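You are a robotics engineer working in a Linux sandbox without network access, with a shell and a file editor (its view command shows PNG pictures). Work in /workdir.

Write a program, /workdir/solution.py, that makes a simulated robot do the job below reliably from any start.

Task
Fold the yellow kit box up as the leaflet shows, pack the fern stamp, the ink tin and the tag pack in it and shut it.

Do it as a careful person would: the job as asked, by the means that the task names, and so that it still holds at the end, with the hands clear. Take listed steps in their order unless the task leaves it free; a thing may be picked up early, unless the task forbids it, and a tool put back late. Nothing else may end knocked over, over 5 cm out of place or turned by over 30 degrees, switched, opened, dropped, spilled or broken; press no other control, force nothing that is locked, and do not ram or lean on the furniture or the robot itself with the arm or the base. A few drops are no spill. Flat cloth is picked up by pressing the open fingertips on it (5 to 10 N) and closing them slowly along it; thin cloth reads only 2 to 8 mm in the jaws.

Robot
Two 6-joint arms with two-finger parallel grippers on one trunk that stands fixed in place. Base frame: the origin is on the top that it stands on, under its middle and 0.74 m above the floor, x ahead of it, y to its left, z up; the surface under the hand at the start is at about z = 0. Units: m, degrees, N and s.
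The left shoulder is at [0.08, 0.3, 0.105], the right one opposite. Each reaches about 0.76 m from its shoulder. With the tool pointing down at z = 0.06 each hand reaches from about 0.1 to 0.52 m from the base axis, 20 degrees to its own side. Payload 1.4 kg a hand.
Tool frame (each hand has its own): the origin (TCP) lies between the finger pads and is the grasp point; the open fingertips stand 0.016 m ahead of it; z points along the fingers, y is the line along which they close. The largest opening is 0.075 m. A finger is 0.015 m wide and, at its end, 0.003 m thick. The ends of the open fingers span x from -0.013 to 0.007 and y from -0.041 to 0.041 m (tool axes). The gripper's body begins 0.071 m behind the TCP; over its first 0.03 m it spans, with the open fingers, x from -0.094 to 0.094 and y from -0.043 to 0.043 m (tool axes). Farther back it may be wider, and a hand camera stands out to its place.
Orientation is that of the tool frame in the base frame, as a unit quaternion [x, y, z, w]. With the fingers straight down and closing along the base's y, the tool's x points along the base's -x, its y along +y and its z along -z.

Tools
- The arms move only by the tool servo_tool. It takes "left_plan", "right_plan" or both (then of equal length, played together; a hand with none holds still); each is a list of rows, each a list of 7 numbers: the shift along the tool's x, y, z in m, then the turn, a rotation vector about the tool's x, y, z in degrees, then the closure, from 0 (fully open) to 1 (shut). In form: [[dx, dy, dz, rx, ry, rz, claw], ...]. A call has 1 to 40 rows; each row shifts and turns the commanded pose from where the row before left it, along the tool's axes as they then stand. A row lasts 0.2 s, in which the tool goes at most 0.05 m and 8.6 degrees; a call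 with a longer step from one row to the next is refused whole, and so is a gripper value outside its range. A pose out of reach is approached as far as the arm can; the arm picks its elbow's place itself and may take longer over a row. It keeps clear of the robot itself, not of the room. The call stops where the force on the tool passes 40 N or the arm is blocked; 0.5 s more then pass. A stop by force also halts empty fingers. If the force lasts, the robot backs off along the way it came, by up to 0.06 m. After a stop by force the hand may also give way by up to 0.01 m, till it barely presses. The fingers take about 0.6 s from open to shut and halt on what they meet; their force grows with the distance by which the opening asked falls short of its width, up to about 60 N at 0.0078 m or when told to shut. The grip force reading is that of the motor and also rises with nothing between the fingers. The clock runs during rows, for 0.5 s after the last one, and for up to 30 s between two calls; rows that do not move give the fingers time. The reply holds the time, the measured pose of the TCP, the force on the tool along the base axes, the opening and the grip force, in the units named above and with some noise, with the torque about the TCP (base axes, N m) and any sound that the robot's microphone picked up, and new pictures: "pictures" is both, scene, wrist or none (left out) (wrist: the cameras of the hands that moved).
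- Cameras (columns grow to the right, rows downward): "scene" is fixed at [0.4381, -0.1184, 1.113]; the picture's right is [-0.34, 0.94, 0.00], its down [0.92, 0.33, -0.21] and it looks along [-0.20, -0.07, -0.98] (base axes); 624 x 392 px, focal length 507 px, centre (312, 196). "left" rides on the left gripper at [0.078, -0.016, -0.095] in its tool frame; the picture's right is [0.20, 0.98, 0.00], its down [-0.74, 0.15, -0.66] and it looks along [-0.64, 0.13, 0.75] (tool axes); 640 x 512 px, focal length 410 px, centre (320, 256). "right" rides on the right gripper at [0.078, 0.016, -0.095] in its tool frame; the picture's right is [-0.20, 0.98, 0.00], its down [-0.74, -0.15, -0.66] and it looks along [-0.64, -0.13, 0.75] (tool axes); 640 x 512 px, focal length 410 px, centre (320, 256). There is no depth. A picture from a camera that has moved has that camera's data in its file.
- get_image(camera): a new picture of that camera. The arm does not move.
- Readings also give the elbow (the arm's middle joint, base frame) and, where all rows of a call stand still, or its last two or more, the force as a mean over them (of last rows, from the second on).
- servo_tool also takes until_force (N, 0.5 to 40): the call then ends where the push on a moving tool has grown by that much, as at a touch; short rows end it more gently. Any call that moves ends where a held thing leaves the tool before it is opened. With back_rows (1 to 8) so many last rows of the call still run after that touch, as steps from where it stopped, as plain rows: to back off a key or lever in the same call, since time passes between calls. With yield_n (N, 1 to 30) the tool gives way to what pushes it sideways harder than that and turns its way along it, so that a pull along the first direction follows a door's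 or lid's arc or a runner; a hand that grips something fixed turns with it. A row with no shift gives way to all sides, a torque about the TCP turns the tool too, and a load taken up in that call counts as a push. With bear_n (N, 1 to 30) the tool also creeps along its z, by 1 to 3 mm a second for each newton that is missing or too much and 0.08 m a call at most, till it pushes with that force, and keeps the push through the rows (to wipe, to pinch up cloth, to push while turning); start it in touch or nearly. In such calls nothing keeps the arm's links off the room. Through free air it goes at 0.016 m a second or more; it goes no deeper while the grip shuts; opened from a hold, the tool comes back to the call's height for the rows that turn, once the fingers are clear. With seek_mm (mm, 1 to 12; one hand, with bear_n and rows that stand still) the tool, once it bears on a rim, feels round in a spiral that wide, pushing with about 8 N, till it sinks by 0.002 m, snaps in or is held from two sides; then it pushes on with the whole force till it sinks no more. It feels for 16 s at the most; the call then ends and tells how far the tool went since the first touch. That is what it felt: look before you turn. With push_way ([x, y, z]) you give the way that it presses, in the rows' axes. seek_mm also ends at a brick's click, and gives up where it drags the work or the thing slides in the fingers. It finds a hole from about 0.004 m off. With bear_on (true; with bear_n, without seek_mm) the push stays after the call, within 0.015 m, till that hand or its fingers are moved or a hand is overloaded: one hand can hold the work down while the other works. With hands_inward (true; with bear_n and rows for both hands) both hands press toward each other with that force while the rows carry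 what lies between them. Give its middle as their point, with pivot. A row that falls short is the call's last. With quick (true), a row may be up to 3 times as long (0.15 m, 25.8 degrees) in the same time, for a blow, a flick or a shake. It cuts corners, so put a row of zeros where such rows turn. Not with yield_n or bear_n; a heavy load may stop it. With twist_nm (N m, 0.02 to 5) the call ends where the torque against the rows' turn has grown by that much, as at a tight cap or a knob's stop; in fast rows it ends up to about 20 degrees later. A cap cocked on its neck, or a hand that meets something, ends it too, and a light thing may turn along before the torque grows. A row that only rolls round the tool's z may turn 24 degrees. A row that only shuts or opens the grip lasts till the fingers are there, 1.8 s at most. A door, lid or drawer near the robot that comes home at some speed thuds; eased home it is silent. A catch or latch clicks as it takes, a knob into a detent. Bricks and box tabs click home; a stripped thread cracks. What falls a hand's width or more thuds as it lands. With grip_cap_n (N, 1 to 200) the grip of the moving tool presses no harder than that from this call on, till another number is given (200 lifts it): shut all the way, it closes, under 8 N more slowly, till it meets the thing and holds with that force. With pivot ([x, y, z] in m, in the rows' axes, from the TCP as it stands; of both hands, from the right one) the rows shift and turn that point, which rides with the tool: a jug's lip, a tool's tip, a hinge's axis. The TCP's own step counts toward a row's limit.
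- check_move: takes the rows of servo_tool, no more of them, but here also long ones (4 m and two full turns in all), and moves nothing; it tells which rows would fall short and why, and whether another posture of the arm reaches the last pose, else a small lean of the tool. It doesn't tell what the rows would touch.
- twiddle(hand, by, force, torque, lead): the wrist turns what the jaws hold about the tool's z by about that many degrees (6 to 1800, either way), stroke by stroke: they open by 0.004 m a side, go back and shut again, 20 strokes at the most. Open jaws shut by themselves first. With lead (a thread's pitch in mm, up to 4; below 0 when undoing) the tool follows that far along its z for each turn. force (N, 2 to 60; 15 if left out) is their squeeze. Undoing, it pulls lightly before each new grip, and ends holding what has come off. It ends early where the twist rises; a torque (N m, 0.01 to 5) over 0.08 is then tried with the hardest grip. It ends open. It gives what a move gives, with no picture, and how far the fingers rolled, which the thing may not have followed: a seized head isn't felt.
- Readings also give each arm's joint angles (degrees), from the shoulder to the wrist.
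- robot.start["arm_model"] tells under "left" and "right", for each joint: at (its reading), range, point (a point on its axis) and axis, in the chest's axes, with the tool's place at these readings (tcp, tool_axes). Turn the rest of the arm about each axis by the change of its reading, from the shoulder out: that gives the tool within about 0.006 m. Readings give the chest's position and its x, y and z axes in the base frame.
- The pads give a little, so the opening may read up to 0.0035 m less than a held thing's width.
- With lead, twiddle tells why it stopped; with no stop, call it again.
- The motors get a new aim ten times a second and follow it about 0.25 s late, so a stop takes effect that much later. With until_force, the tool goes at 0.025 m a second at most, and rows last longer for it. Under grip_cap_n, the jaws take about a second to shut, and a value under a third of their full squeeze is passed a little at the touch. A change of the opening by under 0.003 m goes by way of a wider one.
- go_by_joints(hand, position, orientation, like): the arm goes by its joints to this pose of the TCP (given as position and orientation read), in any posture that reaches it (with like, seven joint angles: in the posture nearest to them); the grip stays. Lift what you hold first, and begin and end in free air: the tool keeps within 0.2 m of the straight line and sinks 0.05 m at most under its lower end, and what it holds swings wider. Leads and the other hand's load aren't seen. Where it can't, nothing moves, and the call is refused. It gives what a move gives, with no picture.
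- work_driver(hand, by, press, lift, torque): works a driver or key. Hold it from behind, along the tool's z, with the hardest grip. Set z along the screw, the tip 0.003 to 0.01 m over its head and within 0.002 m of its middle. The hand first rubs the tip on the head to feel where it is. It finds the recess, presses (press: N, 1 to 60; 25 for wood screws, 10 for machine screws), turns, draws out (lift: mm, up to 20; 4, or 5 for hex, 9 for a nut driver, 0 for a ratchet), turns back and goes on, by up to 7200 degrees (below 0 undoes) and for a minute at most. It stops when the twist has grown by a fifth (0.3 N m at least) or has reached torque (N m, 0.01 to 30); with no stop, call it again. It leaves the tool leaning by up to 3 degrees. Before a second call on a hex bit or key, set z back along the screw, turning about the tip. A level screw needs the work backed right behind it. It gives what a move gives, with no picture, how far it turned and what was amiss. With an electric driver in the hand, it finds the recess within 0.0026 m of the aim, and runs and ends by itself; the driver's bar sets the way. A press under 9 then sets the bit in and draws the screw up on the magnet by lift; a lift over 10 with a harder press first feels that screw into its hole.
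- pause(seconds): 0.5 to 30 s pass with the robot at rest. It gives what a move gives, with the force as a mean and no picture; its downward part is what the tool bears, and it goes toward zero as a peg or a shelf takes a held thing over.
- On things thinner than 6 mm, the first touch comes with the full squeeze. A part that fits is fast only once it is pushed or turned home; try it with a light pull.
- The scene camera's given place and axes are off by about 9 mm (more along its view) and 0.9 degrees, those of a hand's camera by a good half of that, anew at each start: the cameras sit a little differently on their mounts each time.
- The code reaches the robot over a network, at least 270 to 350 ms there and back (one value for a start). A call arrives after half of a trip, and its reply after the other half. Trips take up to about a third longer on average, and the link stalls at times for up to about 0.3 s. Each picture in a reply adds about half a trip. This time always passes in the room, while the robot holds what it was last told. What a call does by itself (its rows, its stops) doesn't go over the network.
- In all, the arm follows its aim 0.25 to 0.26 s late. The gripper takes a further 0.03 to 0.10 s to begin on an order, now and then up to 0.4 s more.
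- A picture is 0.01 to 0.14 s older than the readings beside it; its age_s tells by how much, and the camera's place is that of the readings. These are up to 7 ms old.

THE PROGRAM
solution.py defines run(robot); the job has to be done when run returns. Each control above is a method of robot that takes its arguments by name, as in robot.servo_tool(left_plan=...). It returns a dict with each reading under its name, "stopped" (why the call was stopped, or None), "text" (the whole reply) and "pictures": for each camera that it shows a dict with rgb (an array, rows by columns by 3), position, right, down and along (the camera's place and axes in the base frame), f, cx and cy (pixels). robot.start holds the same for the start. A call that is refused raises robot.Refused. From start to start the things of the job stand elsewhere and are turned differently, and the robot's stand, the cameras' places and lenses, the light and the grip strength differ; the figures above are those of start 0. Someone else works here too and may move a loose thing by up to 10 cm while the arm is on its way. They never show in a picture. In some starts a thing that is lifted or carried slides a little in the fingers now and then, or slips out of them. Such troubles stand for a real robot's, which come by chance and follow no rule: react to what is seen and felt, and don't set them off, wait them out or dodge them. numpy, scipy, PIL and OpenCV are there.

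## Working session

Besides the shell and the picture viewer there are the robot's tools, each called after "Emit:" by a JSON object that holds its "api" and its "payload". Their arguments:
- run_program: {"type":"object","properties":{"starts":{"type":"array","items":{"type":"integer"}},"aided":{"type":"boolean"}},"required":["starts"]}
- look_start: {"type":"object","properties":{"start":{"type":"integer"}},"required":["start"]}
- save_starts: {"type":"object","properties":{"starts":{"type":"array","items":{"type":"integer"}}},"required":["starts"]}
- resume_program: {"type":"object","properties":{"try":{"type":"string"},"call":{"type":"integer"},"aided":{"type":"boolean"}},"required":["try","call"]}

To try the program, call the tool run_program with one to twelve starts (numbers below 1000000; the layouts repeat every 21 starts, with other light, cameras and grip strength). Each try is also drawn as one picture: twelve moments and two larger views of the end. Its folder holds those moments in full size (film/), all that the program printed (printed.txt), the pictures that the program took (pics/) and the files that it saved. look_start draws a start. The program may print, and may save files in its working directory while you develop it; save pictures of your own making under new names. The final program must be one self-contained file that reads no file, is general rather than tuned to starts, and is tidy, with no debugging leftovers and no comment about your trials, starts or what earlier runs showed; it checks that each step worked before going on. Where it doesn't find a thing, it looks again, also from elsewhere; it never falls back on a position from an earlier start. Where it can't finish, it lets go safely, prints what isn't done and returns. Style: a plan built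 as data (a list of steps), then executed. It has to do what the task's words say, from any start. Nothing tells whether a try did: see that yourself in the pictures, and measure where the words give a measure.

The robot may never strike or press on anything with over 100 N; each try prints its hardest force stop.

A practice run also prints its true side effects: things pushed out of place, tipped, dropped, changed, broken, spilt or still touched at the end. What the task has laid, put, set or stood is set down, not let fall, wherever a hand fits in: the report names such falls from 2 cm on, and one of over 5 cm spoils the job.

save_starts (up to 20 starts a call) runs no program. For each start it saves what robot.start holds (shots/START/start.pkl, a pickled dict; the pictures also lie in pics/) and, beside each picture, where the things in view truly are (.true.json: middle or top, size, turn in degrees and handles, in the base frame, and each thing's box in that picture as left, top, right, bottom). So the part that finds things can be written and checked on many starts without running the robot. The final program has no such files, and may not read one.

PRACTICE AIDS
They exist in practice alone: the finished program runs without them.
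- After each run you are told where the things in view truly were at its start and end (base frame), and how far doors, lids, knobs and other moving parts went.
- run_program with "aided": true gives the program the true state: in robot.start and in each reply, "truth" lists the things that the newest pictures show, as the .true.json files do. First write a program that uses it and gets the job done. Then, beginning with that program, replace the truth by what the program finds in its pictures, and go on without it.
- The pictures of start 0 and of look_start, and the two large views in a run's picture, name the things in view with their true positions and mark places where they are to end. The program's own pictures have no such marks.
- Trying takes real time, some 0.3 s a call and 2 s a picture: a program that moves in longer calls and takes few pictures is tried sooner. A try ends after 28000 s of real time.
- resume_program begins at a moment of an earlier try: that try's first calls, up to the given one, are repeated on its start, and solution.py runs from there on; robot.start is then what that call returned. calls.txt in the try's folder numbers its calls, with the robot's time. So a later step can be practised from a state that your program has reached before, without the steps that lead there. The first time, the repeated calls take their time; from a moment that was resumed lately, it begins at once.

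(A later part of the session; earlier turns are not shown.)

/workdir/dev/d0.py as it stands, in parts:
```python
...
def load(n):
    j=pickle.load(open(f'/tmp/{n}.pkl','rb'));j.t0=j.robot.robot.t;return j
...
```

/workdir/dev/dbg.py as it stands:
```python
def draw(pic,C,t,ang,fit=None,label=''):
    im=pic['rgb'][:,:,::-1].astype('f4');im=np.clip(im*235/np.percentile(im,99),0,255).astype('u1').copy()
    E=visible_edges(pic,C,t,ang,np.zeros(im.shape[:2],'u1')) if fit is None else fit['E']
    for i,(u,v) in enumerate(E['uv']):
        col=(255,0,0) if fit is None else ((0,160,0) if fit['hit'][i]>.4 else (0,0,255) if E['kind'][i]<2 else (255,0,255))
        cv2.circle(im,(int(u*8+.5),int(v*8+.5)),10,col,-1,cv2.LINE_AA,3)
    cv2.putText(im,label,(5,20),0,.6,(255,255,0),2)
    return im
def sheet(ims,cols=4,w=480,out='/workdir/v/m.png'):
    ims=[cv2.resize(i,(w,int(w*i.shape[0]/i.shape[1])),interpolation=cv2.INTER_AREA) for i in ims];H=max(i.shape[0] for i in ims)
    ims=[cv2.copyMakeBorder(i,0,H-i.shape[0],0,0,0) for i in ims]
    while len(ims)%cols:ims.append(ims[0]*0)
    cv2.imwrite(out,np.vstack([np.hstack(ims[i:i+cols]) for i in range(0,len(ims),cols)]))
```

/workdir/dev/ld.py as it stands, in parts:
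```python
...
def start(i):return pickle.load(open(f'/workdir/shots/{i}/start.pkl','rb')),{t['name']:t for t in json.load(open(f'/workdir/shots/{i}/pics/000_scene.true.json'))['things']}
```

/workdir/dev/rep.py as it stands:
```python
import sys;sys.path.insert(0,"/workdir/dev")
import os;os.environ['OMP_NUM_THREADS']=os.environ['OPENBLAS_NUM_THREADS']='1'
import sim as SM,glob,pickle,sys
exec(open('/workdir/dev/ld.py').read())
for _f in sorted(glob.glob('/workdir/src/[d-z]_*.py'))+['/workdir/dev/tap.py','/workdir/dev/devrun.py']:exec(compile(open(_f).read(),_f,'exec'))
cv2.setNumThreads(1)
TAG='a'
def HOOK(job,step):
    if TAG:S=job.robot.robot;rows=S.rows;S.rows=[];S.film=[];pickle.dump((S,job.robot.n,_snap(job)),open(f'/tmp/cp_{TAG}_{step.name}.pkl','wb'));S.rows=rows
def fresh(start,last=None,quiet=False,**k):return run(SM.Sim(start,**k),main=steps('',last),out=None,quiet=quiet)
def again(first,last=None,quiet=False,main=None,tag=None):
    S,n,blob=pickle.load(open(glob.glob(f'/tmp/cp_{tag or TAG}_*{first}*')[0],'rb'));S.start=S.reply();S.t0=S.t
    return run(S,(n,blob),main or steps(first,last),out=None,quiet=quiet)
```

```bash
cd /workdir; cat src/z_plan.py; cat src/a_head.py
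```

```text
# ---------------------------------------------------------------- the plan

class Step(NamedTuple):
    name: str
    action: object          # action(job, attempt, *arguments)
    done: object            # done(job)
    arguments: tuple = ()
    tries: int = 3


def folded(angle, *names):
    return lambda job: all(job.folds[name] >= angle for name in names)


def lid_slopes(angle):
    return lambda job: lid_folds(job).sum() >= angle


def placing(name, goal, room):
    return Step(name, place_box, lambda job: lies_at(job, goal, room), (goal, room))


def folding_ear(name):
    return Step(f"fold the {name} in", fold_ear, folded(76, name), (name,))


def packing(name):
    return Step(f"pack the {name}", pack, lambda job: name in job.packed, (name,), 5)


PLAN = [
    Step("find the flat box", find_blank, lambda job: job.obstacles is not None),
    Step("fold the right side up", fold_side, folded(84, "right side"), ("right", hold_from_afar), 4),
    placing("turn the box to face the robot", WORK, 235),
    Step("fold the left side up", fold_side, folded(84, "left side"), ("left", hold_from_side), 4),
    folding_ear("left front ear"),
    folding_ear("left back ear"),
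    placing("make room for the right hand", WORK, 0),
    folding_ear("right front ear"),
    folding_ear("right back ear"),
    Step("crease the top of the front wall", crease_wall_top, folded(45, "inner wall")),
    Step("fold the front wall up", raise_front_wall, folded(42, "front wall")),
    Step("roll the front wall over", roll_over, folded(82, "front wall")),
    placing("draw the lid onto the table", LID_WORK, 225),
    Step("crease the flap", fold_flap, folded(82, "flap")),
    Step("crease the left wing", fold_wing, folded(48, "left wing"), ("left",)),
    Step("crease the right wing", fold_wing, folded(48, "right wing"), ("right",)),
    Step("lift the lid", lift_lid, lid_slopes(20)),
    placing("make room before the box", PACKING, 160),
    Step("fold the back wall up", raise_back_wall, lid_slopes(58)),
    packing("fern stamp"),
    packing("ink tin"),
    packing("tag pack"),
    Step("tuck the wings in", tuck_wings, lambda job: lid_slopes(112)(job) and folded(77, "left wing", "right wing")(job)),
    Step("shut the lid", shut_lid, lid_slopes(176)),
]


def carry_out(job, step):
    for attempt in range(step.tries):
        if step.done(job):
            return True
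        try:
            step.action(job, attempt, *step.arguments)
        except (Failure, job.robot.Refused) as failure:
            print(f"{step.name}: {failure}")
            job.let_go()
            with suppress(Failure):
                job.inspect()
    return step.done(job)


def run(robot):
    job = Job(robot)
    for number, step in enumerate(PLAN):
        if not carry_out(job, step):
            print("Not done:", "; ".join(step.name for step in PLAN[number:]))
            return
"""Fold the kit box, pack the three goods into it and shut it.

Lengths are in mm, angles in degrees and forces in N.  The box frame lies in the
middle of the box's base, with x toward its right side, y toward the lid and z up.
"""
import re
from contextlib import suppress
from typing import NamedTuple

import cv2
import numpy as np
from scipy.spatial.transform import Rotation

X, Y, Z = np.eye(3)
ZERO = np.zeros(3)
HANDS = ("left", "right")
SIDE = {"left": 1, "right": -1}
OTHER = {"left": "right", "right": "left"}


class Failure(Exception):
    """A step cannot be carried out."""


# ---------------------------------------------------------------- geometry

def sin(angle):
    return np.sin(np.radians(angle))


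def cos(angle):
    return np.cos(np.radians(angle))


def atan2(y, x):
    return np.degrees(np.arctan2(y, x))


def wrap(angle, period=360):
    return (angle + period / 2) % period - period / 2


def vec(*values):
    return np.array(values, float)


def unit(v):
    return np.asarray(v, float) / np.linalg.norm(v)


def rot_x(angle):
    c, s = cos(angle), sin(angle)
    return np.array([[1, 0, 0], [0, c, -s], [0, s, c]])


def rot_y(angle):
    c, s = cos(angle), sin(angle)
    return np.array([[c, 0, s], [0, 1, 0], [-s, 0, c]])


def rot_z(angle):
    c, s = cos(angle), sin(angle)
    return np.array([[c, -s, 0], [s, c, 0], [0, 0, 1]])


def turn(rotvec):
    return Rotation.from_rotvec(np.radians(rotvec)).as_matrix()


def rotvec_of(matrix):
    return np.degrees(Rotation.from_matrix(matrix).as_rotvec())


def frame(z, x):
    """Axes with the given z and with x as near to the given one as can be."""
    z = unit(z)
    x = unit(np.asarray(x, float) - z * (z @ x))
    return np.column_stack([x, np.cross(z, x), z])


def orthonormal(matrix):
    u, _, v = np.linalg.svd(matrix)
    return u @ v


# ---------------------------------------------------------------- the arms

JOINT_RANGE = np.array([[-148, 173], [-88, 118], [2, 175], [-88, 88], [2, 178], [-118, 118]], float)
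JOINT_STIFFNESS = vec(63, 85, 80, 11, 11, 10) * 1000    # N mm / rad
JOINT_FRICTION = vec(.17, .48, .38, .17, .26, .26)      # how far a joint trails its command
UPPER_ARM, FOREARM, WRIST = vec(0, 0, 264), vec(245, 0, 60), vec(74, 0, 0)
WRIST_TO_TCP = vec(44, 0, 166.3)                        # tool axes
MOST_GIVE = 125                                         # an arm this far behind its command is not yet blocked
FINGERTIP = 16
OPEN = 75


def arm_base(hand):
    return vec(60, 300 * SIDE[hand], 105)


def arm_links(hand, q):
    """Shoulder, elbow, both wrist points and TCP, and the tool's axes."""
    side = SIDE[hand]
    axes = rot_z(-side * q[0])
    points = [arm_base(hand) + 20 * axes[:, 0]]
    for pitch, link in ((q[1], UPPER_ARM), (q[2] - 90, FOREARM), (q[3], WRIST)):
        axes = axes @ rot_y(pitch)
        points.append(points[-1] + axes @ link)
    axes = axes @ rot_z(side * (q[4] - 90)) @ rot_x(-side * q[5]) @ rot_y(90)
    return points + [points[-1] + axes @ WRIST_TO_TCP], axes


def forward(hand, q):
    points, axes = arm_links(hand, q)
    return points[-1], axes


def inverse(hand, tcp, axes):
    """Joint angles for a pose, and their margin to the limits (below 0: out of reach)."""
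    side = SIDE[hand]
    wrist = tcp - axes @ WRIST_TO_TCP - arm_base(hand)
    azimuth = atan2(wrist[1], wrist[0])
    local = rot_z(-azimuth) @ axes @ rot_y(-90)
    pitch = atan2(-local[2, 0], local[0, 0])
    yaw = np.degrees(np.arcsin(np.clip(local[1, 0], -1, 1)))
    rest = rot_z(-yaw) @ rot_y(-pitch) @ local
    out = np.hypot(*wrist[:2]) - 20 - WRIST[0] * cos(pitch)
    up = wrist[2] + WRIST[0] * sin(pitch)
    a, b = UPPER_ARM[2], np.linalg.norm(FOREARM)
    stretch = (out * out + up * up - a * a - b * b) / (2 * a * b)
    bend = np.degrees(np.arccos(np.clip(stretch, -1, 1)))
    shoulder = atan2(out, up) - atan2(b * sin(bend), a + b * cos(bend))
    elbow = bend + atan2(FOREARM[2], FOREARM[0])
    q = vec(-side * azimuth, shoulder, elbow, pitch - shoulder - elbow + 90,
            90 + side * yaw, -side * atan2(rest[2, 1], rest[1, 1]))
    return q, min((q - JOINT_RANGE[:, 0]).min(), (JOINT_RANGE[:, 1] - q).min(), (.97 - stretch) * 100)


def jacobian(hand, q, offset):
    """Shift of a point of the tool per radian of each joint."""
    def place(angles):
        tcp, axes = forward(hand, angles)
        return tcp + axes @ offset
    here = place(q)
    return np.column_stack([(place(q + .01 * d) - here) / np.radians(.01) for d in np.eye(6)])


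def read_pose(reply, hand):
    return (np.array(reply[hand + "_position"]) * 1000,
            Rotation.from_quat(reply[hand + "_orientation"]).as_matrix())


def read_joints(reply, hand):
    return inverse(hand, *read_pose(reply, hand))[0]


class Aim(NamedTuple):
    """Where a hand is meant to be and how hard it is meant to push."""
    point: np.ndarray           # a fingertip, or the middle between the two
    axes: np.ndarray
    opening: float = 0
    finger: float = 0           # the fingertip at point: 1 or -1 along the tool's y
    force: np.ndarray = ZERO
    squeeze: bool = False       # the jaws are told to shut, whatever their opening

    @property
    def offset(self):
        return vec(0, self.finger * self.opening / 2, FINGERTIP)

    @property
    def tcp(self):
        return self.point - self.axes @ self.offset

    def but(self, shift=ZERO, **changes):
        return self._replace(point=self.point + shift, **changes)

    def joints(self, hand):
        """The joint angles to ask for, so that the soft arm gives the force at the point."""
        aim = self
        hinge = unit(np.cross(Z, arm_base(hand) - self.point))
        for _ in range(10):     # where the wrist falls short, the hand rolls back or leans toward its shoulder
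            q, margin = inverse(hand, aim.tcp, aim.axes)
            if margin > 2:
                break
            axis = SIDE[hand] * np.sign(q[5]) * aim.axes[:, 2] if abs(q[5]) > JOINT_RANGE[5, 1] - 2 else hinge
            aim = aim.but(axes=turn(axis * min(6, 2.5 - margin)) @ aim.axes)
        else:
            raise Failure(f"the {hand} hand cannot reach {self.point.round()}")
        if self.force.any():
            q = q + np.degrees(jacobian(hand, q, self.offset).T @ self.force / JOINT_STIFFNESS)
        return q

    def toward(self, goal, share):
        start = self.tcp + self.axes @ self._replace(finger=goal.finger).offset
        return goal._replace(
            point=start + (goal.point - start) * share,
            axes=self.axes @ turn(rotvec_of(self.axes.T @ goal.axes) * share),
            opening=self.opening + (goal.opening - self.opening) * share,
            force=self.force + (goal.force - self.force) * share)


class Arms:
    """Moves the hands, making up for joint offsets, sag and friction."""

    def __init__(self, robot):
        self.robot = robot
        self.reply = robot.start
        self.offsets = {hand: np.zeros(6) for hand in HANDS}    # true minus read angles
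        self.jaws = {hand: OPEN for hand in HANDS}
        self.command, self.aim, self.joints, self.sag, self.heading = {}, {}, {}, {}, {}
        self.heard = ""
        for hand in HANDS:
            self.rest(hand)

    def true_joints(self, hand):
        return read_joints(self.reply, hand) + self.offsets[hand]

    def opening(self, hand):
        return self.reply[hand + "_width"] * 1000

    def force(self, hand):
        return np.array(self.reply[hand + "_contact_force"])

    def actual(self, hand):
        """Where the point that was last aimed has got to."""
        tcp, axes = forward(hand, self.true_joints(hand))
        return tcp + axes @ self.aim[hand].offset

    def rest(self, hand):
        """Take the pose that the hand has as its aim."""
        self.command[hand] = read_pose(self.reply, hand)
        self.joints[hand] = self.true_joints(hand)
        self.sag[hand] = self.heading[hand] = np.zeros(6)
        tcp, axes = forward(hand, self.joints[hand])
        self.aim[hand] = Aim(tcp + FINGERTIP * axes[:, 2], axes, self.jaws[hand])

    def move(self, paths, step=25, **options):
        """Lead the hands along straight lines through their aims, in step with each other."""
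        paths = {hand: [path] if isinstance(path, Aim) else path for hand, path in paths.items()}
        rows = {hand: [] for hand in paths}
        last = {hand: self.aim[hand] for hand in paths}
        for i in range(max(map(len, paths.values()))):
            goals = {hand: path[min(i, len(path) - 1)] for hand, path in paths.items()}
            count = max(max(self._row_count(hand, last[hand].joints(hand), goal.joints(hand), step),
                            int(abs(goal.opening - last[hand].opening) * 2 / step))
                        for hand, goal in goals.items())
            for hand, goal in goals.items():
                for k in range(1, count + 1):
                    aim = last[hand].toward(goal, k / count)
                    rows[hand].append((aim.joints(hand), 0 if aim.squeeze else aim.opening))
            last = goals
        self._play(rows, last, options)

    def swing(self, goals):
        """Take the hands through free air to their aims by turning the joints evenly."""
        ends = {hand: goal.joints(hand) for hand, goal in goals.items()}
        count = 1
        while True:
            ways = {hand: np.linspace(self.joints[hand], end, count + 1) for hand, end in ends.items()}
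            if all(self._row_count(hand, a, b, 35) == 1
                   for hand, way in ways.items() for a, b in zip(way, way[1:])):
                break
            count += 1 + count // 6
        self._play({hand: [(q, 0 if goal.squeeze else goal.opening) for q in ways[hand][1:]]
                    for hand, goal in goals.items()}, goals, {})

    def settle(self, hands, within=1.5):
        """In free air, work off what the hands lack to their aims."""
        for _ in range(3):
            off = [h for h in hands if np.linalg.norm(self.actual(h) - self.aim[h].point) > within]
            if not off:
                return
            for hand in off:
                asked = inverse(hand, *self.command[hand])[0] - JOINT_FRICTION * self.heading[hand]
                self.sag[hand] = np.clip(asked - read_joints(self.reply, hand), -2.5, 2.5)
            self.move({hand: self.aim[hand] for hand in off})

    def wait(self, seconds):
        self._receive(self.robot.pause(seconds=seconds))

    @staticmethod
    def _row_count(hand, start, end, step):
        (p, a), (q, b) = forward(hand, start), forward(hand, end)
        return int(max(np.linalg.norm(q - p) / step, np.linalg.norm(rotvec_of(a.T @ b)) / min(7, step / 2))) + 1

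    def _row(self, hand, q, jaws):
        self.heading[hand] = np.clip(self.heading[hand] + (q - self.joints[hand]) / .25, -1, 1)
        self.joints[hand] = q
        q = q - self.offsets[hand] + self.sag[hand] + JOINT_FRICTION * self.heading[hand]
        goal, goal_axes = forward(hand, np.clip(q, JOINT_RANGE[:, 0] + .5, JOINT_RANGE[:, 1] - .5))
        tcp, axes = self.command[hand]
        shift, twist = axes.T @ (goal - tcp), rotvec_of(axes.T @ goal_axes)
        scale = 1 / max(1, np.linalg.norm(shift) / 49, np.linalg.norm(twist) / 8.5)
        self.command[hand] = tcp + axes @ shift * scale, axes @ turn(twist * scale)
        if abs(jaws - self.jaws[hand]) > 3.2 or jaws in (0, OPEN):   # smaller changes open the jaws first
            self.jaws[hand] = jaws
        return [*(shift * scale / 1000).tolist(), *(twist * scale).tolist(),
                float(np.clip(1 - self.jaws[hand] / OPEN, 0, 1))]

    def _play(self, rows, goals, options):
        self.aim.update(goals)
        while count := len(next(iter(rows.values()))):
            plans = {hand + "_plan": [self._row(hand, *row) for row in way[:40]] for hand, way in rows.items()}
            self._receive(self.robot.servo_tool(**plans, **options))
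            stop = self.reply["stopped"] or ""
            slipped = re.search(r"row (\d+).*left the tool", stop)
            if (stop and not slipped) or "out of reach" in self.reply["text"]:
                raise Failure(f"a move fell short: {stop or 'out of reach'}")
            for hand in HANDS if slipped else ():       # card that gives way in the jaws halts both arms
                self.command[hand] = read_pose(self.reply, hand)
                rows.setdefault(hand, [(self.joints[hand], self.jaws[hand])] * count)
            played = min(int(slipped[1]), max(1, count - 3)) if slipped else 40
            rows = {hand: way[played:] for hand, way in rows.items()}

    def _receive(self, reply):
        self.reply = reply
        self.heard += reply["text"]
```

```bash
cd /workdir; cat runs/071_start9/out.txt | cut -c1-260 | head -40; ls runs/071_start9; cat dev/lg.py; cat dev/show.py; cat dev/tap.py
```

```text
== @0 find the flat box
   @3 see1 0.88 13.1,-21.4,0.8
   @10 see3 0.94 8.5,-0.2,0.6
== @21 fold the right side up
   @24 see1 0.90 0.9,-5.5,0.2
#29 hold_down t57 lF-1,2,21 w0  box=252,-155,2,10,0 L=1  
   @31 see1 0.81 -1.4,-7.5,0.0
#33 rub_up t64 rF7,1,-1 w0  RS=4  
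#34 lift_edge t67 rF-1,-1,0 w0  RS=1  
#35 rub_up t72 rF7,0,0 w0  box=249,-156,2,9,0 RS=36  
#37 lift_edge t78 rF-2,0,-1 w0  RS=16  
   @38 see1 0.81 -0.4,-9.7,-0.3 RS~17
#40 fold t84 rF5,1,-2 w0  RS=47  
#41 fold t87 rF4,1,1 w0  RS=125  
#42 fold t89 rF8,4,17 w0  RBE=-20 RFE=-20 RS=144  
#43 fold t95  RBE=-65 RFE=-65 RS=157  
#44 fold t99 rF2,0,0 w0  RBE=-32 RFE=-32 RS=90  
   @51 see3 0.87 -1.8,-4.5,-0.7 RS~90 RFE~-31 RBE~-32
== @51 turn the box to face the robot
#53 place_box t118 lF-2,1,18 w44  L=0 LF=-1 t-shirt=300,183,20,0,0  
   @55 see1 0.75 -2.0,-4.3,-0.3 RFE~-31
#58 slide t137 rF0,2,1 w3  box=362,-232,121,-14,65 BW=-37 FW=1 L=-12 RLW=3 RS=145 t-shirt=326,161,20,0,0  
#59 slide t142 rF-2,-2,10 w4  box=338,-138,124,-39,81 BW=-29 L=-77 RBE=-54 RFE=-54 RS=152 t-shirt=328,161,20,0,0  
#60 slide t146 rF0,0,-1 w44  box=305,-135,105,7,88 BW=-32 RBE=-32 RFE=1 RS=89 WT=1 t-shirt=327,168,20,0,0  
#61 place_box t149 lF0,1,0 w44  box=305,-134,105,4,88 t-shirt=328,170,24,0,0  
#62 stand_back t151 lF0,0,0 w0 rF0,0,0 w0  L=-42  
   @66 see3 0.03 15.0,17.0,-94.0 BW~0(-32) L~0(-42) RS~90 RFE~-31(1)
   @66 see3 0.03 15.0,17.0,-94.0 BW~0(-32) L~0(-42) RS~90 RFE~-31(1)
   @66 see3 0.06 130.0,77.0,-76.0 BW~0(-32) L~0(-42) RS~90 RFE~-31(1)
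   @66 see3 0.06 130.0,77.0,-76.0 BW~0(-32) L~0(-42) RS~90 RFE~-31(1)
   @66 see3 0.07 -14.0,-118.0,-154.0 BW~0(-32) L~0(-42) RS~90 RFE~-31(1)
   @66 see3 0.07 -14.0,-118.0,-154.0 BW~0(-32) L~0(-42) RS~90 RFE~-31(1)
   @66 see3 0.05 -2.0,-127.0,-178.0 BW~0(-32) L~0(-42) RS~90 RFE~-31(1)
   @66 see3 0.05 -2.0,-127.0,-178.0 BW~0(-32) L~0(-42) RS~90 RFE~-31(1)
turn the box to face the robot: the box cannot be made out
   @75 see3 0.03 15.0,17.0,-94.0 BW~0(-32) L~0(-42) RS~90 RFE~-31(1)
   @75 see3 0.06 130.0,77.0,-76.0 BW~0(-32) L~0(-42) RS~90 RFE~-31(1)
   @75 see3 0.06 -14.0,-118.0,-154.0 BW~0(-32) L~0(-42) RS~90 RFE~-31(1)
   @75 see3 0.05 -2.0,-127.0,-178.0 BW~0(-32) L~0(-42) RS~90 RFE~-31(1)
== @75 fold the left side up
calls.txt
film
film.png
fits.pkl
log.pkl
out.txt
pics
printed.txt
solution.py
# lg.py RUN a b [keys]: per call readings, in the estimated box frame
exec(open('/workdir/dev/rep.py').read().replace('import sim as SM,','import '))
d=(glob.glob('/workdir/runs/'+sys.argv[1]) or sorted(glob.glob(f'/workdir/runs/{sys.argv[1].replace("last","")}*')))[-1]
L=pickle.load(open(d+'/log.pkl','rb'));f=lambda v,n=0:','.join(f'{a:.{n}f}' for a in np.round(v,n)+0)
for e in L:
    if int(sys.argv[2])<=e['n']<=int(sys.argv[3]) and 'left_position' in e['r']:
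        j=_restore(e['keep'],None);A=j.arms;A.reply=e['r'];o=f"#{e['n']} {e['tag']}";B=j.axes;O=j.point(ZERO)
        for h in HANDS:
            if f' {h[0]}F' in e['line']:o+=f" |{h[0]} aim {f((A.aim[h].point-O)@B)} act {f((A.actual(h)-O)@B,1)} z {f((forward(h,A.true_joints(h))[1][:,2]@B*57.3)[:2])} F {f(A.force(h)@B)} w{A.opening(h):.1f} g{e['r'][h+'_grip_force']:.0f}"
        print(o,f(e['T']['box'][[0,1,3]]) if 'box' in e['T'] else '',*[f'{k}={e["T"].get(k,0):.0f}' for k in sys.argv[4:]])
# show.py RUN cam n1,n2.. [x0,y0,x1,y1] [cols] [w]
import sys,pickle,glob,cv2,numpy as np
exec(open('/workdir/dev/dbg.py').read())
d=(glob.glob('/workdir/runs/'+sys.argv[1]) or sorted(glob.glob(f'/workdir/runs/{sys.argv[1].replace("last","")}*')))[-1]
L=pickle.load(open(d+'/log.pkl','rb'));a=sys.argv
ns=None if a[3]=='all' else [int(v) for v in a[3].split(',')];ims=[]
for e in L:
    for c in a[2].split(','):
        p=(e['r'].get('pictures') or {}).get(c)
        if p and (ns is None or e['n'] in ns):
            im=p['rgb'][:,:,::-1].astype('f4');im=(np.clip(im/np.percentile(im,99.5),0,1)**.7*250).astype('u1')
            if len(a)>4 and a[4]!='-':x0,y0,x1,y1=map(int,a[4].split(','));im=cv2.resize(im[y0:y1,x0:x1],None,fx=640/(x1-x0),fy=640/(x1-x0),interpolation=cv2.INTER_CUBIC)
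            im=im.copy();cv2.putText(im,f"{e['n']} {e['tag']} {c}",(5,25),0,.8,(255,255,0),2);ims.append(im)
sheet(ims,int(a[5]) if len(a)>5 else 3,int(a[6]) if len(a)>6 else 420)
import sys,pickle,inspect
class Tap:
    "logs every call"
    def __init__(s,robot,n=0):
        s.robot=robot;s.start=robot.start;s.Refused=robot.Refused;s.n=n;s.log=[];s.T={};s.shown={};s.quiet=False;s.lastc={};s.keep=s.fresh=None;s.truth(s.start)
    def truth(s,r):
        o=''
        for t in sorted(r.get('truth',[]),key=lambda t:t['name']):
            n=t['name']
            if 'now' in t and 'yellow' in n:k=''.join(w[0] for w in n.split()[3:]).upper();v=np.array([t['now']]);s.T[k]=t['now']
            elif n in('yellow kit box','fern stamp','ink tin','tag pack','goods board','yellow t-shirt'):k=n.split()[-1];v=s.T[k]=np.array([*np.array(t['centre'])*1000,t.get('yaw',0),t.get('tilt',0)])
            else:continue
            if k not in s.shown:s.shown[k]=v if len(v)>1 else v*0
            if np.abs(s.shown[k]-v).max()>(1.4 if len(v)>1 or abs(v[0])>3 or k[-1]=='E' else .6):o+=f" {k}={','.join(f'{a:.0f}' for a in v.round()+0)}";s.shown[k]=v
        return o
    def __getattr__(s,name):
        if name.startswith('__') or name=='robot':raise AttributeError(name)
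        def call(**k):
            st=[f for f in inspect.stack(0)[1:] if f.function not in('_play','move','swing','wait','<module>','<listcomp>','shoot','<dictcomp>')];tag=st[0].function
            if s.log and s.keep and s.log[-1]['tag']!='x' and s.fresh:s.log[-1]['keep']=s.fresh
            s.fresh=None;r=getattr(s.robot,name)(**k);s.n+=1;o=f"#{s.n} {tag} t{r.get('t',0):.0f}"
            for h in('left','right'):
                if h+'_plan' in k:o+=f" {h[0]}F{','.join(f'{a:.0f}' for a in np.round(r[h+'_contact_force'])+0)} w{r[h+'_width']*1000:.0f}"
            tr=s.truth(r);c={a:round(v) for a,v in r.get('contacts',{}).items() if any(p in a for p in('root','body','motor','rod','cam','wrist','fore','upper','mast','mount','shirt')) and a!='shirt-table'}
            c,s.lastc={a:v for a,v in c.items() if v>s.lastc.get(a,0)*1.5+1},c
            snd=[l for l in r.get('text','').split('\n') if any(w in l.lower() for w in('sound','click','thud','heard'))]
            if not s.quiet and (tr or c or snd or r.get('stopped')):print(o,tr,c or '',r.get('stopped') or '',*snd)
            s.log.append(dict(n=s.n,tag=tag,r=r,T=dict(s.T),line=o,keep=s.keep and s.keep()));return r
        return call
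```

View /workdir/runs/071_start9/film.png

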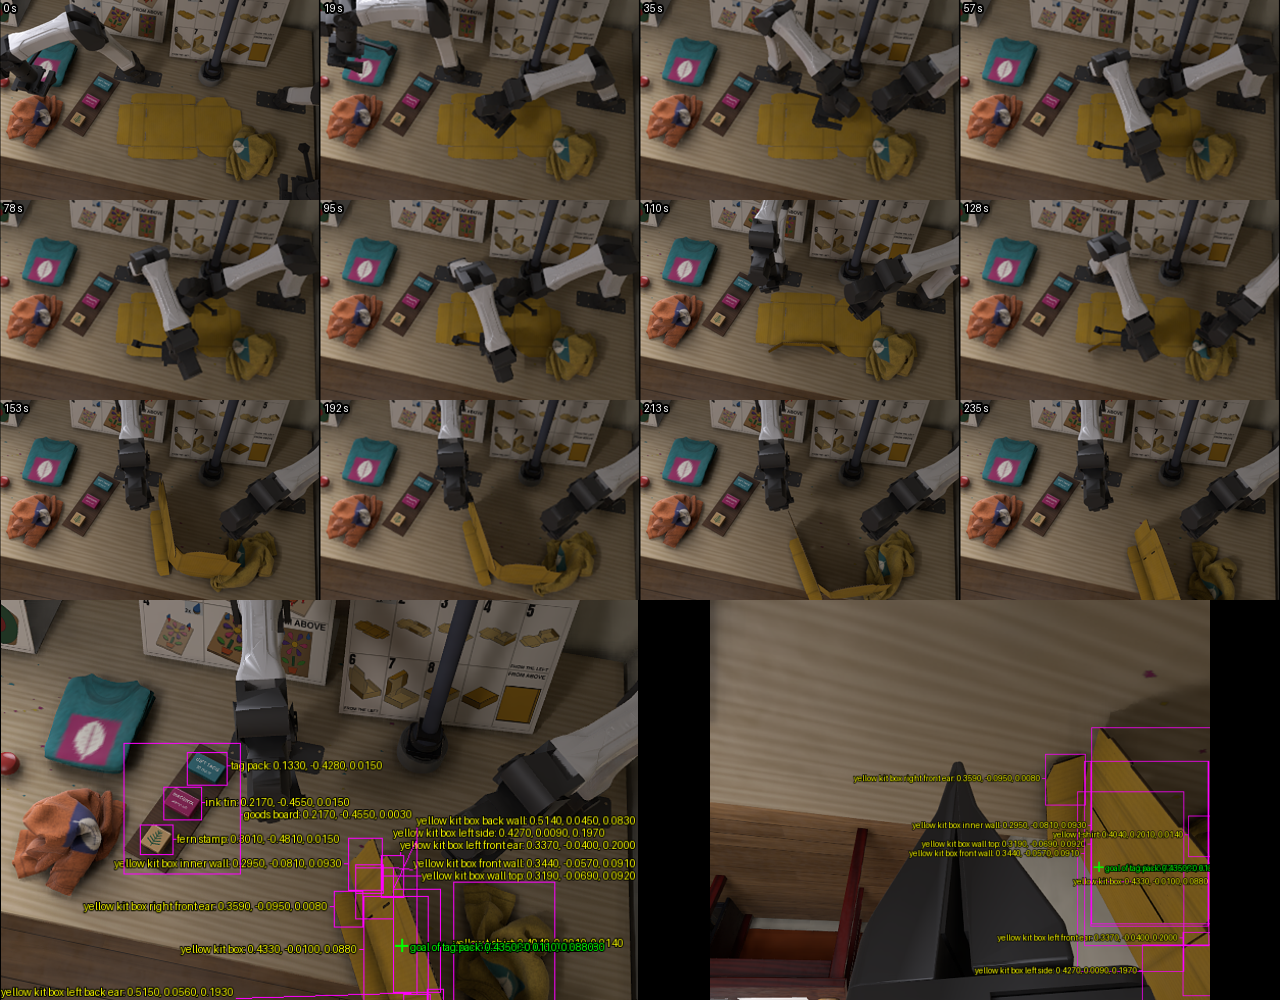

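```bash
cd /workdir; for s in 8 1 5; do echo "--- $s"; grep -v "see3 0.0" runs/071_start$s/out.txt | cut -c1-220 | awk '/fold the left side up/{exit} {print}' | grep -v "^   @" ; done
```

```text
--- 8
== @0 find the flat box
== @21 fold the right side up
#33 rub_up t64 rF8,0,-1 w0  RS=4  
#34 lift_edge t67 rF-1,0,0 w0  RS=1  
#35 rub_up t72 rF8,-1,1 w0  RS=40  
#37 lift_edge t77 rF-2,-2,-1 w0  BW=1 RS=18  
#40 fold t83 rF2,-2,-3 w0  RS=51  
#41 fold t87 rF5,1,2 w0  RS=132  
#42 fold t89 rF7,2,19 w0  RBE=-22 RFE=-23 RS=145  
#43 fold t95  RBE=-71 RFE=-71 RS=159  
#44 fold t98 rF1,0,0 w0  RBE=-37 RFE=-37 RS=92  
#45 fold_side t101 lF-1,-1,0 w0  box=200,-106,2,-2,0 L=1  
== @51 turn the box to face the robot
#53 place_box t117 lF0,1,18 w44  L=0 t-shirt=250,231,18,0,0  
#58 slide t137 rF-2,2,0 w8  box=274,-152,19,-32,7 BW=2 RS=70 t-shirt=310,210,23,0,0  
#59 slide t141 rF-5,1,9 w14  box=259,-77,12,-54,6 BW=5 FW=-2 LBE=5 RBE=-46 RS=80 t-shirt=352,193,17,0,0  
#60 slide t144 rF0,0,-1 w44  box=260,-100,2,-43,0 BW=0 FW=0 LBE=1 RBE=-29 RFE=-29 t-shirt=340,203,16,0,0  
#61 place_box t147 lF0,1,-1 w44  box=257,-100,2,-42,0 t-shirt=336,205,16,0,0  
#67 place_box t161 lF0,0,0 w0  LS=1  
#71 slide t168 rF0,0,0 w2  RS=90  
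#72 slide t176 rF-1,-2,0 w2  box=322,-78,7,-90,0 BW=-7 FW=1 L=-11  
#73 slide t180 rF0,0,-1 w44  box=410,-76,29,-97,42 FW=0 RS=88  
#74 stand_back t182 lF0,0,0 w0 rF1,1,1 w2  box=314,99,-738,-142,0   heard: thud
turn the box to face the robot: the box cannot be made out
--- 1
== @0 find the flat box
== @21 fold the right side up
#26 hold_down t51 lF0,0,23 w0  box=242,-122,2,-1,0  
#30 rub_up t58 rF8,0,-1 w0  RS=2  
#31 lift_edge t60 rF-2,0,0 w0  RS=1  
#32 rub_up t65 rF7,-1,0 w0  RS=36  
#34 lift_edge t71 rF-3,-1,0 w0  RS=16  
#37 fold t77 rF5,1,-1 w0  RS=36  
fold the right side up: the panel does not go over
#40 let_go t84 lF-1,1,0 w0  box=188,-75,2,-14,0 RS=21  
fold the right side up: a move fell short: out of reach
#52 inspect t0  t-shirt=260,256,32,0,0  
#66 fold t121 rF1,-3,-3 w0  RS=53  
#67 fold t124 rF4,-1,2 w0  RS=134  
#68 fold t126 rF10,0,20 w0  RBE=-24 RFE=-24 RS=146  
#69 fold t132  RBE=-72 RFE=-72 RS=159  
#70 fold t136 rF1,0,0 w0  RBE=-38 RFE=-38 RS=92  
== @77 turn the box to face the robot
#79 place_box t154 lF0,-1,22 w44  box=187,-77,2,-14,0 t-shirt=261,253,17,0,0  
#83 slide t163 rF0,-1,0 w2  box=185,-77,2,-15,0 RS=90  
#84 slide t172 rF1,1,1 w2  box=322,-144,99,-61,62 BW=-51 FW=1 L=-18 RLW=2 RS=147 t-shirt=297,225,17,0,0  
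#85 slide t175 rF0,-1,-1 w2  box=322,-103,90,-79,64 BW=-45 L=-42 RBE=-45 RFE=-45 RS=149 t-shirt=299,226,15,0,0  
#86 slide t178 rF-1,0,0 w44  box=265,-66,44,-38,14 BW=-16 RBE=-38 RFE=-18 RS=87 t-shirt=299,239,14,0,0  
#87 place_box t181 lF-1,1,-1 w44  t-shirt=299,239,18,0,0  
#88 stand_back t185 lF1,0,0 w0 rF0,0,0 w0  L=-12  
turn the box to face the robot: the box cannot be made out
--- 5
== @0 find the flat box
== @21 fold the right side up
#30 rub_up t57 rF8,-3,0 w0  RS=2  
#32 rub_up t64 rF8,-4,-2 w0  RS=29  
#34 lift_edge t69 rF-2,-1,0 w0  RS=12  
#40 rub_up t79 rF6,-3,1 w0  RS=42  
#41 lift_edge t83  box=258,2,1,-27,0  
#42 lift_edge t85 rF-1,-1,0 w0  RS=21  
#47 fold t93 rF4,-1,-2 w0  RS=49  
#48 fold t96 rF5,-2,2 w0  RS=128  
#49 fold t98 rF4,-2,15 w0  RBE=-22 RFE=-22 RS=145  
#50 fold t104  RBE=-38 RFE=-38 RS=149  
#51 fold t108 rF2,1,0 w0  RBE=-17 RFE=-17 RS=87  
#52 fold_side t110 lF0,0,0 w0  L=1  
== @58 turn the box to face the robot
#60 place_box t127 lF1,-1,17 w44  box=270,15,5,-29,2 L=0 LF=-2 t-shirt=310,338,21,0,0  
#61 slide t130 rF-2,0,0 w44  box=273,14,6,-28,2  
turn the box to face the robot: the box is not where it was
#63 let_go t132 lF2,-1,17 w58  t-shirt=308,339,21,0,0  
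#64 let_go t134 rF-1,-2,0 w59  box=275,13,4,-28,2 LF=-2  
#65 let_go t135 rF0,1,0 w59  box=277,14,3,-28,1 L=0 LF=0  
#66 let_go t137 lF1,1,0 w58  box=352,125,2,-29,0 L=1 t-shirt=353,423,25,0,0  
#79 slide t161 rF0,1,0 w2  box=358,129,2,-29,0 RS=95  
#80 slide t170 rF1,0,0 w2  box=274,-51,21,-56,8 RS=76 t-shirt=378,311,20,0,0  
#81 slide t174 rF-2,0,2 w2  box=320,-44,9,-87,6 BW=6 L=0 RBE=-6 RS=87  
#82 slide t177 rF0,0,-1 w44  box=666,-228,-482,-103,124   heard: thud
#83 stand_back t179 lF2,0,1 w0 rF-1,0,0 w0  box=755,-311,-702,-120,174   heard: thud
turn the box to face the robot: the box cannot be made out
```

```bash
cd /workdir; cat dev/devrun.py; cat dev/b.py; cat dev/dbg.py; cat /tmp/r.py; cat dev/e12.py
```

```text
import traceback,zlib
def _short(n):return {'flap':'LF','left wing':'LLW','right wing':'RLW'}.get(n) or ''.join(w[0] for w in n.split()).upper()
def _snap(job):
    cp=lambda o,*skip:{k:v for k,v in o.__dict__.items() if k not in skip}
    a=cp(job.arms,'robot','reply','heard');a['aim']={h:tuple(v) for h,v in a['aim'].items()};t=cp(job.tracker)
    for k in('mounts','given_mounts'):t[k]={h:tuple(v) for h,v in t[k].items()}
    return zlib.compress(pickle.dumps((cp(job,'robot','arms','tracker'),a,t,job.robot.T)))
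def _restore(blob,robot):
    j,a,t,T=pickle.loads(zlib.decompress(blob));job=Job.__new__(Job);job.__dict__.update({'packed':set(),**j});job.robot=robot
    job.arms=Arms.__new__(Arms);job.arms.__dict__.update(a,robot=robot,heard='',aim={h:Aim(*v) for h,v in a['aim'].items()})
    job.tracker=Tracker.__new__(Tracker);job.tracker.__dict__.update(t,**{k:{h:Camera(*v) for h,v in t[k].items()} for k in('mounts','given_mounts')})
    if robot:robot.T={**T,**robot.T};robot.shown={k:np.atleast_1d(v) for k,v in robot.T.items()};job.arms.reply=robot.start if 'left_position' in robot.start else robot.pause(seconds=.5)
    return job
_final_run=run;_learn=Job.learn;_update=Tracker.update;_carry=carry_out
def run(robot,resume=None,main=None,out='out.txt',quiet=False):
    resume=resume or globals().get('RESUME');main=main or globals().get('MAIN');so=sys.stdout
    if out:sys.stdout=open(out,'w')
    tap=Tap(robot,resume[0] if resume else 0);tap.quiet=quiet;job=_restore(resume[1],tap) if resume else Job(tap);tap.keep=lambda:_snap(job);fits=[]
    def update(s,shots,doubts=(),reach=50):
        f0=s.folds;sd=dict(zip(FOLDS,np.diag(s.cov)[s.ANGLES]**.5));fits.append(dict(n=tap.n,k=len(shots),keep=_snap(job),doubts=doubts,reach=reach))
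        sh=_update(s,shots,doubts,reach);T=dict(tap.T);o=''
        if 'IW' in T and 'WT' in T:T['IW']=T['IW']+T['WT']
        e=wrap(s.pose-T['box'][[0,1,3]]) if 'box' in T else s.pose
        for n,v in s.folds.items():
            t=T.get(_short(n))
            if sd[n]>3 or (t is not None and abs(t-v)>4):o+=f" {_short(n)}~{v:.0f}"+(f"({t:.0f})" if t is not None and abs(t-v)>2 else '')
        if o or sh<.7 or ('box' in T and np.abs(e).max()>3) or ('box' not in T and len(shots)>2):print(f"   @{tap.n} see{len(shots)} {sh:.2f} {e[0]:.1f},{e[1]:.1f},{e[2]:.1f}{o}")
        return sh
    Tracker.update=update
    def learn(s,*a,**k):r=_learn(s,*a,**k);tap.fresh=_snap(job);return r
    Job.learn=learn
    def carry(job,step):
        if tap.log:tap.log[-1]['keep']=_snap(job)
        if 'HOOK' in globals():HOOK(job,step)
        print(f'== @{tap.n} {step.name}');return _carry(job,step._replace(tries=min(step.tries,globals().get('TRIES',3))))
    globals()['carry_out']=carry
    try:(main or steps())(job)
    except Exception:print(traceback.format_exc()[-700:])
    finally:
        if tap.log:tap.log[-1]['keep']=_snap(job)
        print(f'== @{tap.n} end t={job.arms.reply["t"]}')
        if out:pickle.dump(tap.log,open('log.pkl','wb'));pickle.dump(fits,open('fits.pkl','wb'));sys.stdout.close();sys.stdout=so
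    return job
def steps(first='',last=None):
    def main(job):
        a=[first in s.name for s in PLAN].index(True)
        for s in PLAN[a:]:
            if not carry_out(job,s):print('NOT DONE',s.name);return False
            if last and last in s.name:break
        return True
    return main
def P(job,label,hand,*keys):
    T=job.robot.T;b=T['box'];B=rot_z(b[3]);O=vec(b[0],b[1],0);A=job.arms;f=lambda v,d=1:','.join(f'{a:.{d}f}' for a in v)
    print(f"#{job.robot.n} t{A.reply['t']:.0f} {label} act {f((A.actual(hand)-O)@B)} lag {f((A.aim[hand].point-A.actual(hand))@B,0)} z {f((forward(hand,A.true_joints(hand))[1][:,2]@B*57.3)[:2],0)} F {f(A.force(hand)@B,0)} w{A.opening(hand):.1f} g{A.reply[hand+'_grip_force']:.0f} box {f(b[[0,1,3]],0)}",*[f'{k}={T.get(k,0):.1f}' for k in keys])
def stepwise(job,*K,hands=('right',),skip=('hold_down','settle','rub_up','lift_edge')):
    A=job.arms
    def move(s,paths,step=25,**o):
        h=list(paths)[0]
        if len(paths)>1 or h not in hands or inspect.stack(0)[1].function in skip:return _move(s,paths,step,**o)
        p=paths[h];p=[p] if isinstance(p,Aim) else p;q=job.robot.quiet;job.robot.quiet=True;i=0
        while i<len(p):
            n=1
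            while i+n<len(p) and p[i+n] is p[i]:n+=1
            try:_move(s,{h:p[i:i+n]},step,**o)
            finally:P(job,'',h,*K);print(*[l+'\n' for l in s.reply['text'].split('\n') if any(w in l.lower() for w in('sound','click','heard'))],end='')
            i+=n
        job.robot.quiet=q
    Arms.move=move
_move=Arms.move
def stepwise2(job,*K,pics=()):
    def move(s,paths,step=25,**o):
        if len(paths)<2 or inspect.stack(0)[1].function=='settle':return _move(s,paths,step,**o)
        job.robot.quiet=True;f=lambda v:','.join(f'{a:.0f}' for a in v)
        for i in range(len(paths['left'])):
            _move(s,{h:[p[i]] for h,p in paths.items()},step,**o)
            for c in pics:job.shoot(c)
            T=job.robot.T;b=T['box'];B=rot_z(b[3]);O=vec(b[0],b[1],0)+job.gauge;o_=''
            for h in HANDS:
                a=(s.actual(h)-O)@B;l=(a-on_lid(T['BW'],T['L'],0,0))@rot_x(T['BW']+T['L']);o_+=f" |{f(a)} r,d {f(l[1:])} lag {f((s.aim[h].point-s.actual(h))@B)}"
            print(f"#{job.robot.n}{o_} box {f(b[[0,1,3]])}",*[f'{k}={T.get(k,0):.0f}' for k in K])
        job.robot.quiet=False
    job.gauge=vec(*(job.tracker.pose[:2]-job.robot.T['box'][:2]),0);Arms.move=move
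# b.py [-r RUN CALL] [first [last]] | [-x exp.py]
import sys,pickle,glob
a=sys.argv[1:];src=''.join(open(f).read() for f in sorted(glob.glob('/workdir/src/*.py')))
if a[:1]!=['final']:
    src+=''.join(open('/workdir/dev/'+f).read() for f in('tap.py','devrun.py'))
    if a[:1]==['-r']:
        e=[e for e in pickle.load(open(sorted(glob.glob(f'/workdir/runs/{a[1]}*'))[0]+'/log.pkl','rb')) if e['n']==int(a[2])][0];src+=f"RESUME=({e['n']},{e['keep']!r})\n";a=a[3:]
    src+=open('/workdir/dev/'+a[1]).read() if a[:1]==['-x'] else f"MAIN=steps(*{a!r})\n"
open('/workdir/solution.py','w').write(src);compile(src,'s','exec')
def draw(pic,C,t,ang,fit=None,label=''):
    im=pic['rgb'][:,:,::-1].astype('f4');im=np.clip(im*235/np.percentile(im,99),0,255).astype('u1').copy()
    E=visible_edges(pic,C,t,ang,np.zeros(im.shape[:2],'u1')) if fit is None else fit['E']
    for i,(u,v) in enumerate(E['uv']):
        col=(255,0,0) if fit is None else ((0,160,0) if fit['hit'][i]>.4 else (0,0,255) if E['kind'][i]<2 else (255,0,255))
        cv2.circle(im,(int(u*8+.5),int(v*8+.5)),10,col,-1,cv2.LINE_AA,3)
    cv2.putText(im,label,(5,20),0,.6,(255,255,0),2)
    return im
def sheet(ims,cols=4,w=480,out='/workdir/v/m.png'):
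    ims=[cv2.resize(i,(w,int(w*i.shape[0]/i.shape[1])),interpolation=cv2.INTER_AREA) for i in ims];H=max(i.shape[0] for i in ims)
    ims=[cv2.copyMakeBorder(i,0,H-i.shape[0],0,0,0) for i in ims]
    while len(ims)%cols:ims.append(ims[0]*0)
    cv2.imwrite(out,np.vstack([np.hstack(ims[i:i+cols]) for i in range(0,len(ims),cols)]))
exec(open('/workdir/dev/dry.py').read())
import json
for s in list(range(21))+[22,29,30,33]:
    st=pickle.load(open(f'/workdir/shots/{s}/start.pkl','rb'))
    class R:start=st
    job=Job(R);sh=Shot('scene',st['pictures']['scene'],st);job.tracker.search(sh);job.learn([sh],reach=24);job.obstacles=obstacle_map(job,sh)
    blocked = job.obstacles[(GRID_X > 150) & (GRID_X < TABLE_X)].sum(0) > 3;job.room_to_left = GRID_Y[blocked & (GRID_Y > 30)].min(initial=400)
    pin=burden(job)
    if not pin:continue
    job.tracker.expect_folds({'right side':88});p0=job.tracker.pose;ps=route(job,fitted(job,WORK,235));D=[]
    for p in ps[2:]:
        l=(pin.point-vec(*p[:2],0))@rot_z(p[2]);D.append(min(-cv2.pointPolygonTest(c[:,:2].astype('f4'),tuple(l[:2]),True) for c in panel_corners(job.folds)))
    def go(j):j.obstacles=job.obstacles;j.room_to_left=job.room_to_left;place_box(j,0,WORK,235)
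    dry(p0.round(),{'right side':88},go,f'{s} pin {pin.point.round()} pull {np.linalg.norm((ps[3]-ps[0])[:2]):.0f} mind {min(D):.0f} goal {ps[-1].round()}')
for y in(-62,-117):dry((320,y,-90),{},seat_tabs)
TRIES=1
def MAIN(job):
    _P=P
    def P2(job,*a):job.shoot('left');job.shoot('scene');_P(job,*a)
    globals()['P']=P2
    stepwise(job,'BW','L','LLW','RLW','LF');steps('shut')(job);job.arms.wait(20);inspect_lid(job,*lid_folds(job))
```

```bash
cd /workdir; cat > /tmp/z.py <<'E'
import pickle,cv2,numpy as np
exec(open('/workdir/dev/dbg.py').read())
ims=[]
for s in (1,5,8,9,12,2,6,17,10,0,4,14):
    st=pickle.load(open(f'/workdir/shots/{s}/start.pkl','rb'))
    im=st['pictures']['scene']['rgb'][:,:,::-1].astype('f4');im=(np.clip(im/np.percentile(im,99.5),0,1)**.7*250).astype('u1')
    im=cv2.resize(im[170:390,370:620],None,fx=1.7,fy=1.7,interpolation=cv2.INTER_CUBIC);cv2.putText(im,str(s),(5,25),0,.8,(255,255,0),2);ims.append(im)
sheet(ims,4,400)
E
python3 /tmp/z.py
```

```text
(no output)
```

View /workdir/v/m.png

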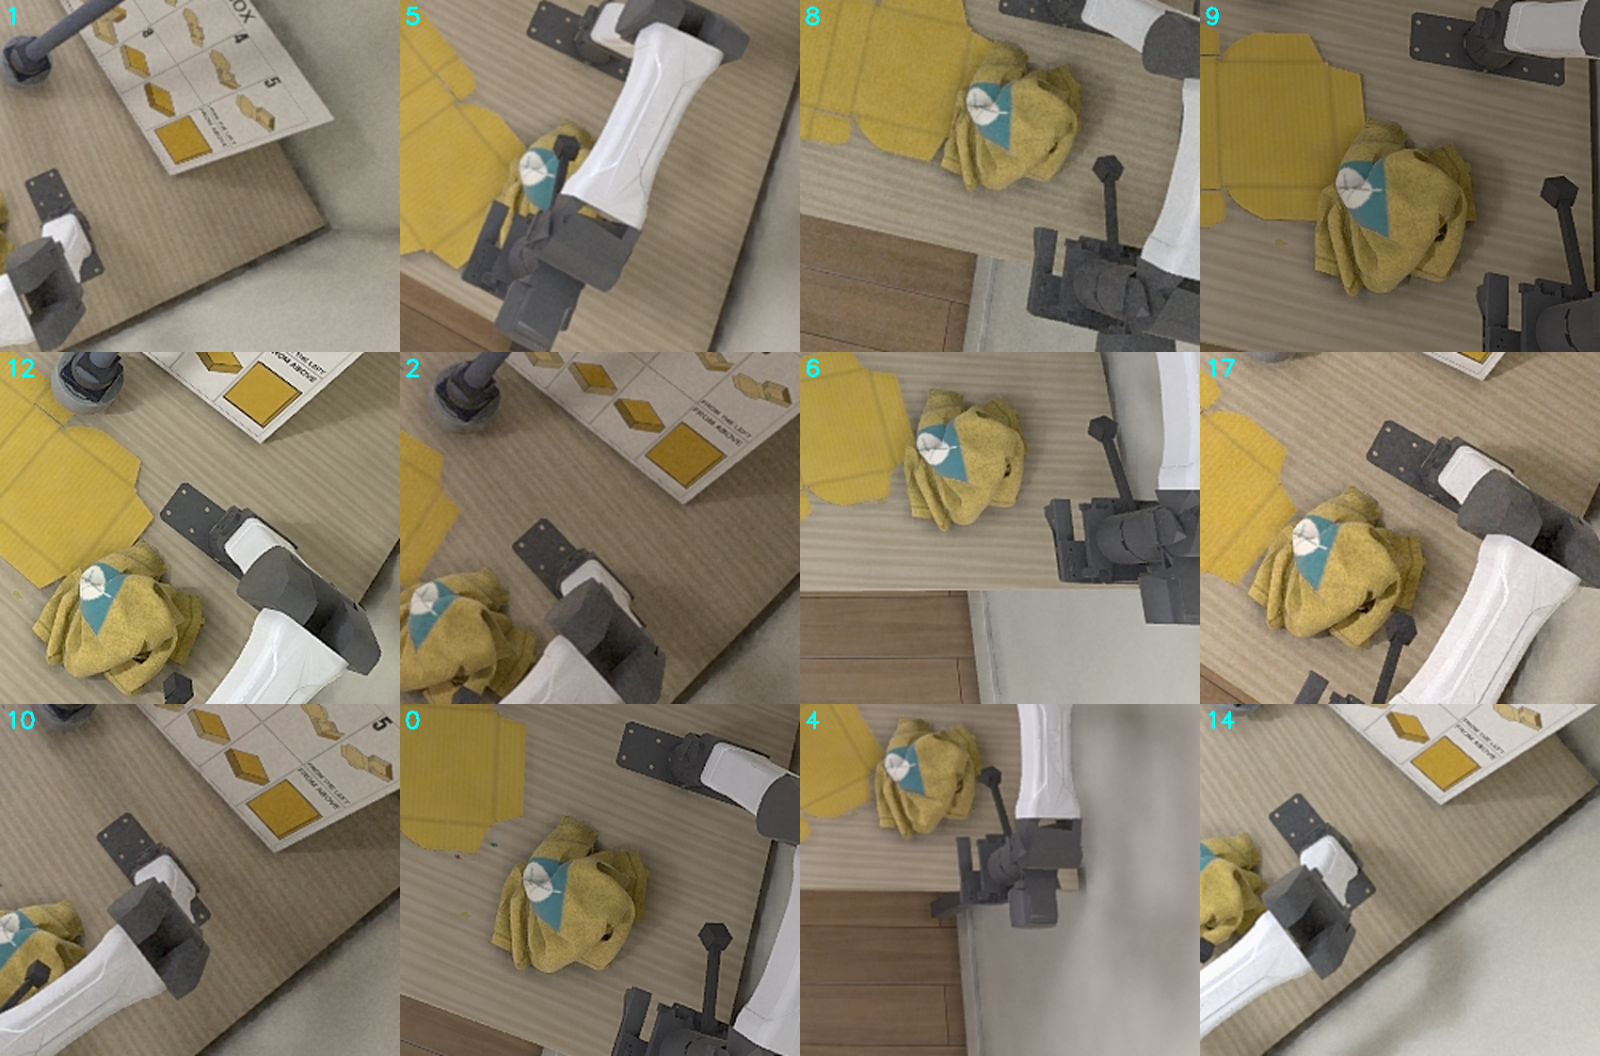

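```bash
cd /workdir; ls runs/071_start5/film runs/071_start8/film | head -40; cat > dev/film.py <<'E'
# film.py RUNGLOB frames [crop] [cols] [w]
import sys,glob,cv2,numpy as np
exec(open('/workdir/dev/dbg.py').read());a=sys.argv;ims=[]
for d in sorted(glob.glob('/workdir/runs/'+a[1])):
    fs=sorted(glob.glob(d+'/film/*'))
    for i in (range(len(fs)) if a[2]=='all' else map(int,a[2].split(','))):
        im=cv2.imread(fs[i]).astype('f4');im=(np.clip(im/np.percentile(im,99.5),0,1)**.7*250).astype('u1')
        if len(a)>3 and a[3]!='-':x0,y0,x1,y1=map(int,a[3].split(','));im=cv2.resize(im[y0:y1,x0:x1],None,fx=640/(x1-x0),fy=640/(x1-x0),interpolation=cv2.INTER_CUBIC)
        im=im.copy();cv2.putText(im,d.split('_')[-1]+' '+fs[i].split('/')[-1],(5,25),0,.8,(255,255,0),2);ims.append(im)
sheet(ims,int(a[4]) if len(a)>4 else 3,int(a[5]) if len(a)>5 else 420)
E
python3 dev/film.py 071_start5 4,5,6,7,8,9 - 3 520
```

```text
runs/071_start5/film:
00_0s.png
01_11s.png
02_36s.png
03_57s.png
04_83s.png
05_104s.png
06_124s.png
07_145s.png
08_179s.png
09_199s.png
10_239s.png
11_260s.png

runs/071_start8/film:
00_0s.png
01_19s.png
02_42s.png
03_57s.png
04_77s.png
05_101s.png
06_115s.png
07_152s.png
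08_176s.png
09_201s.png
10_240s.png
11_260s.png
```

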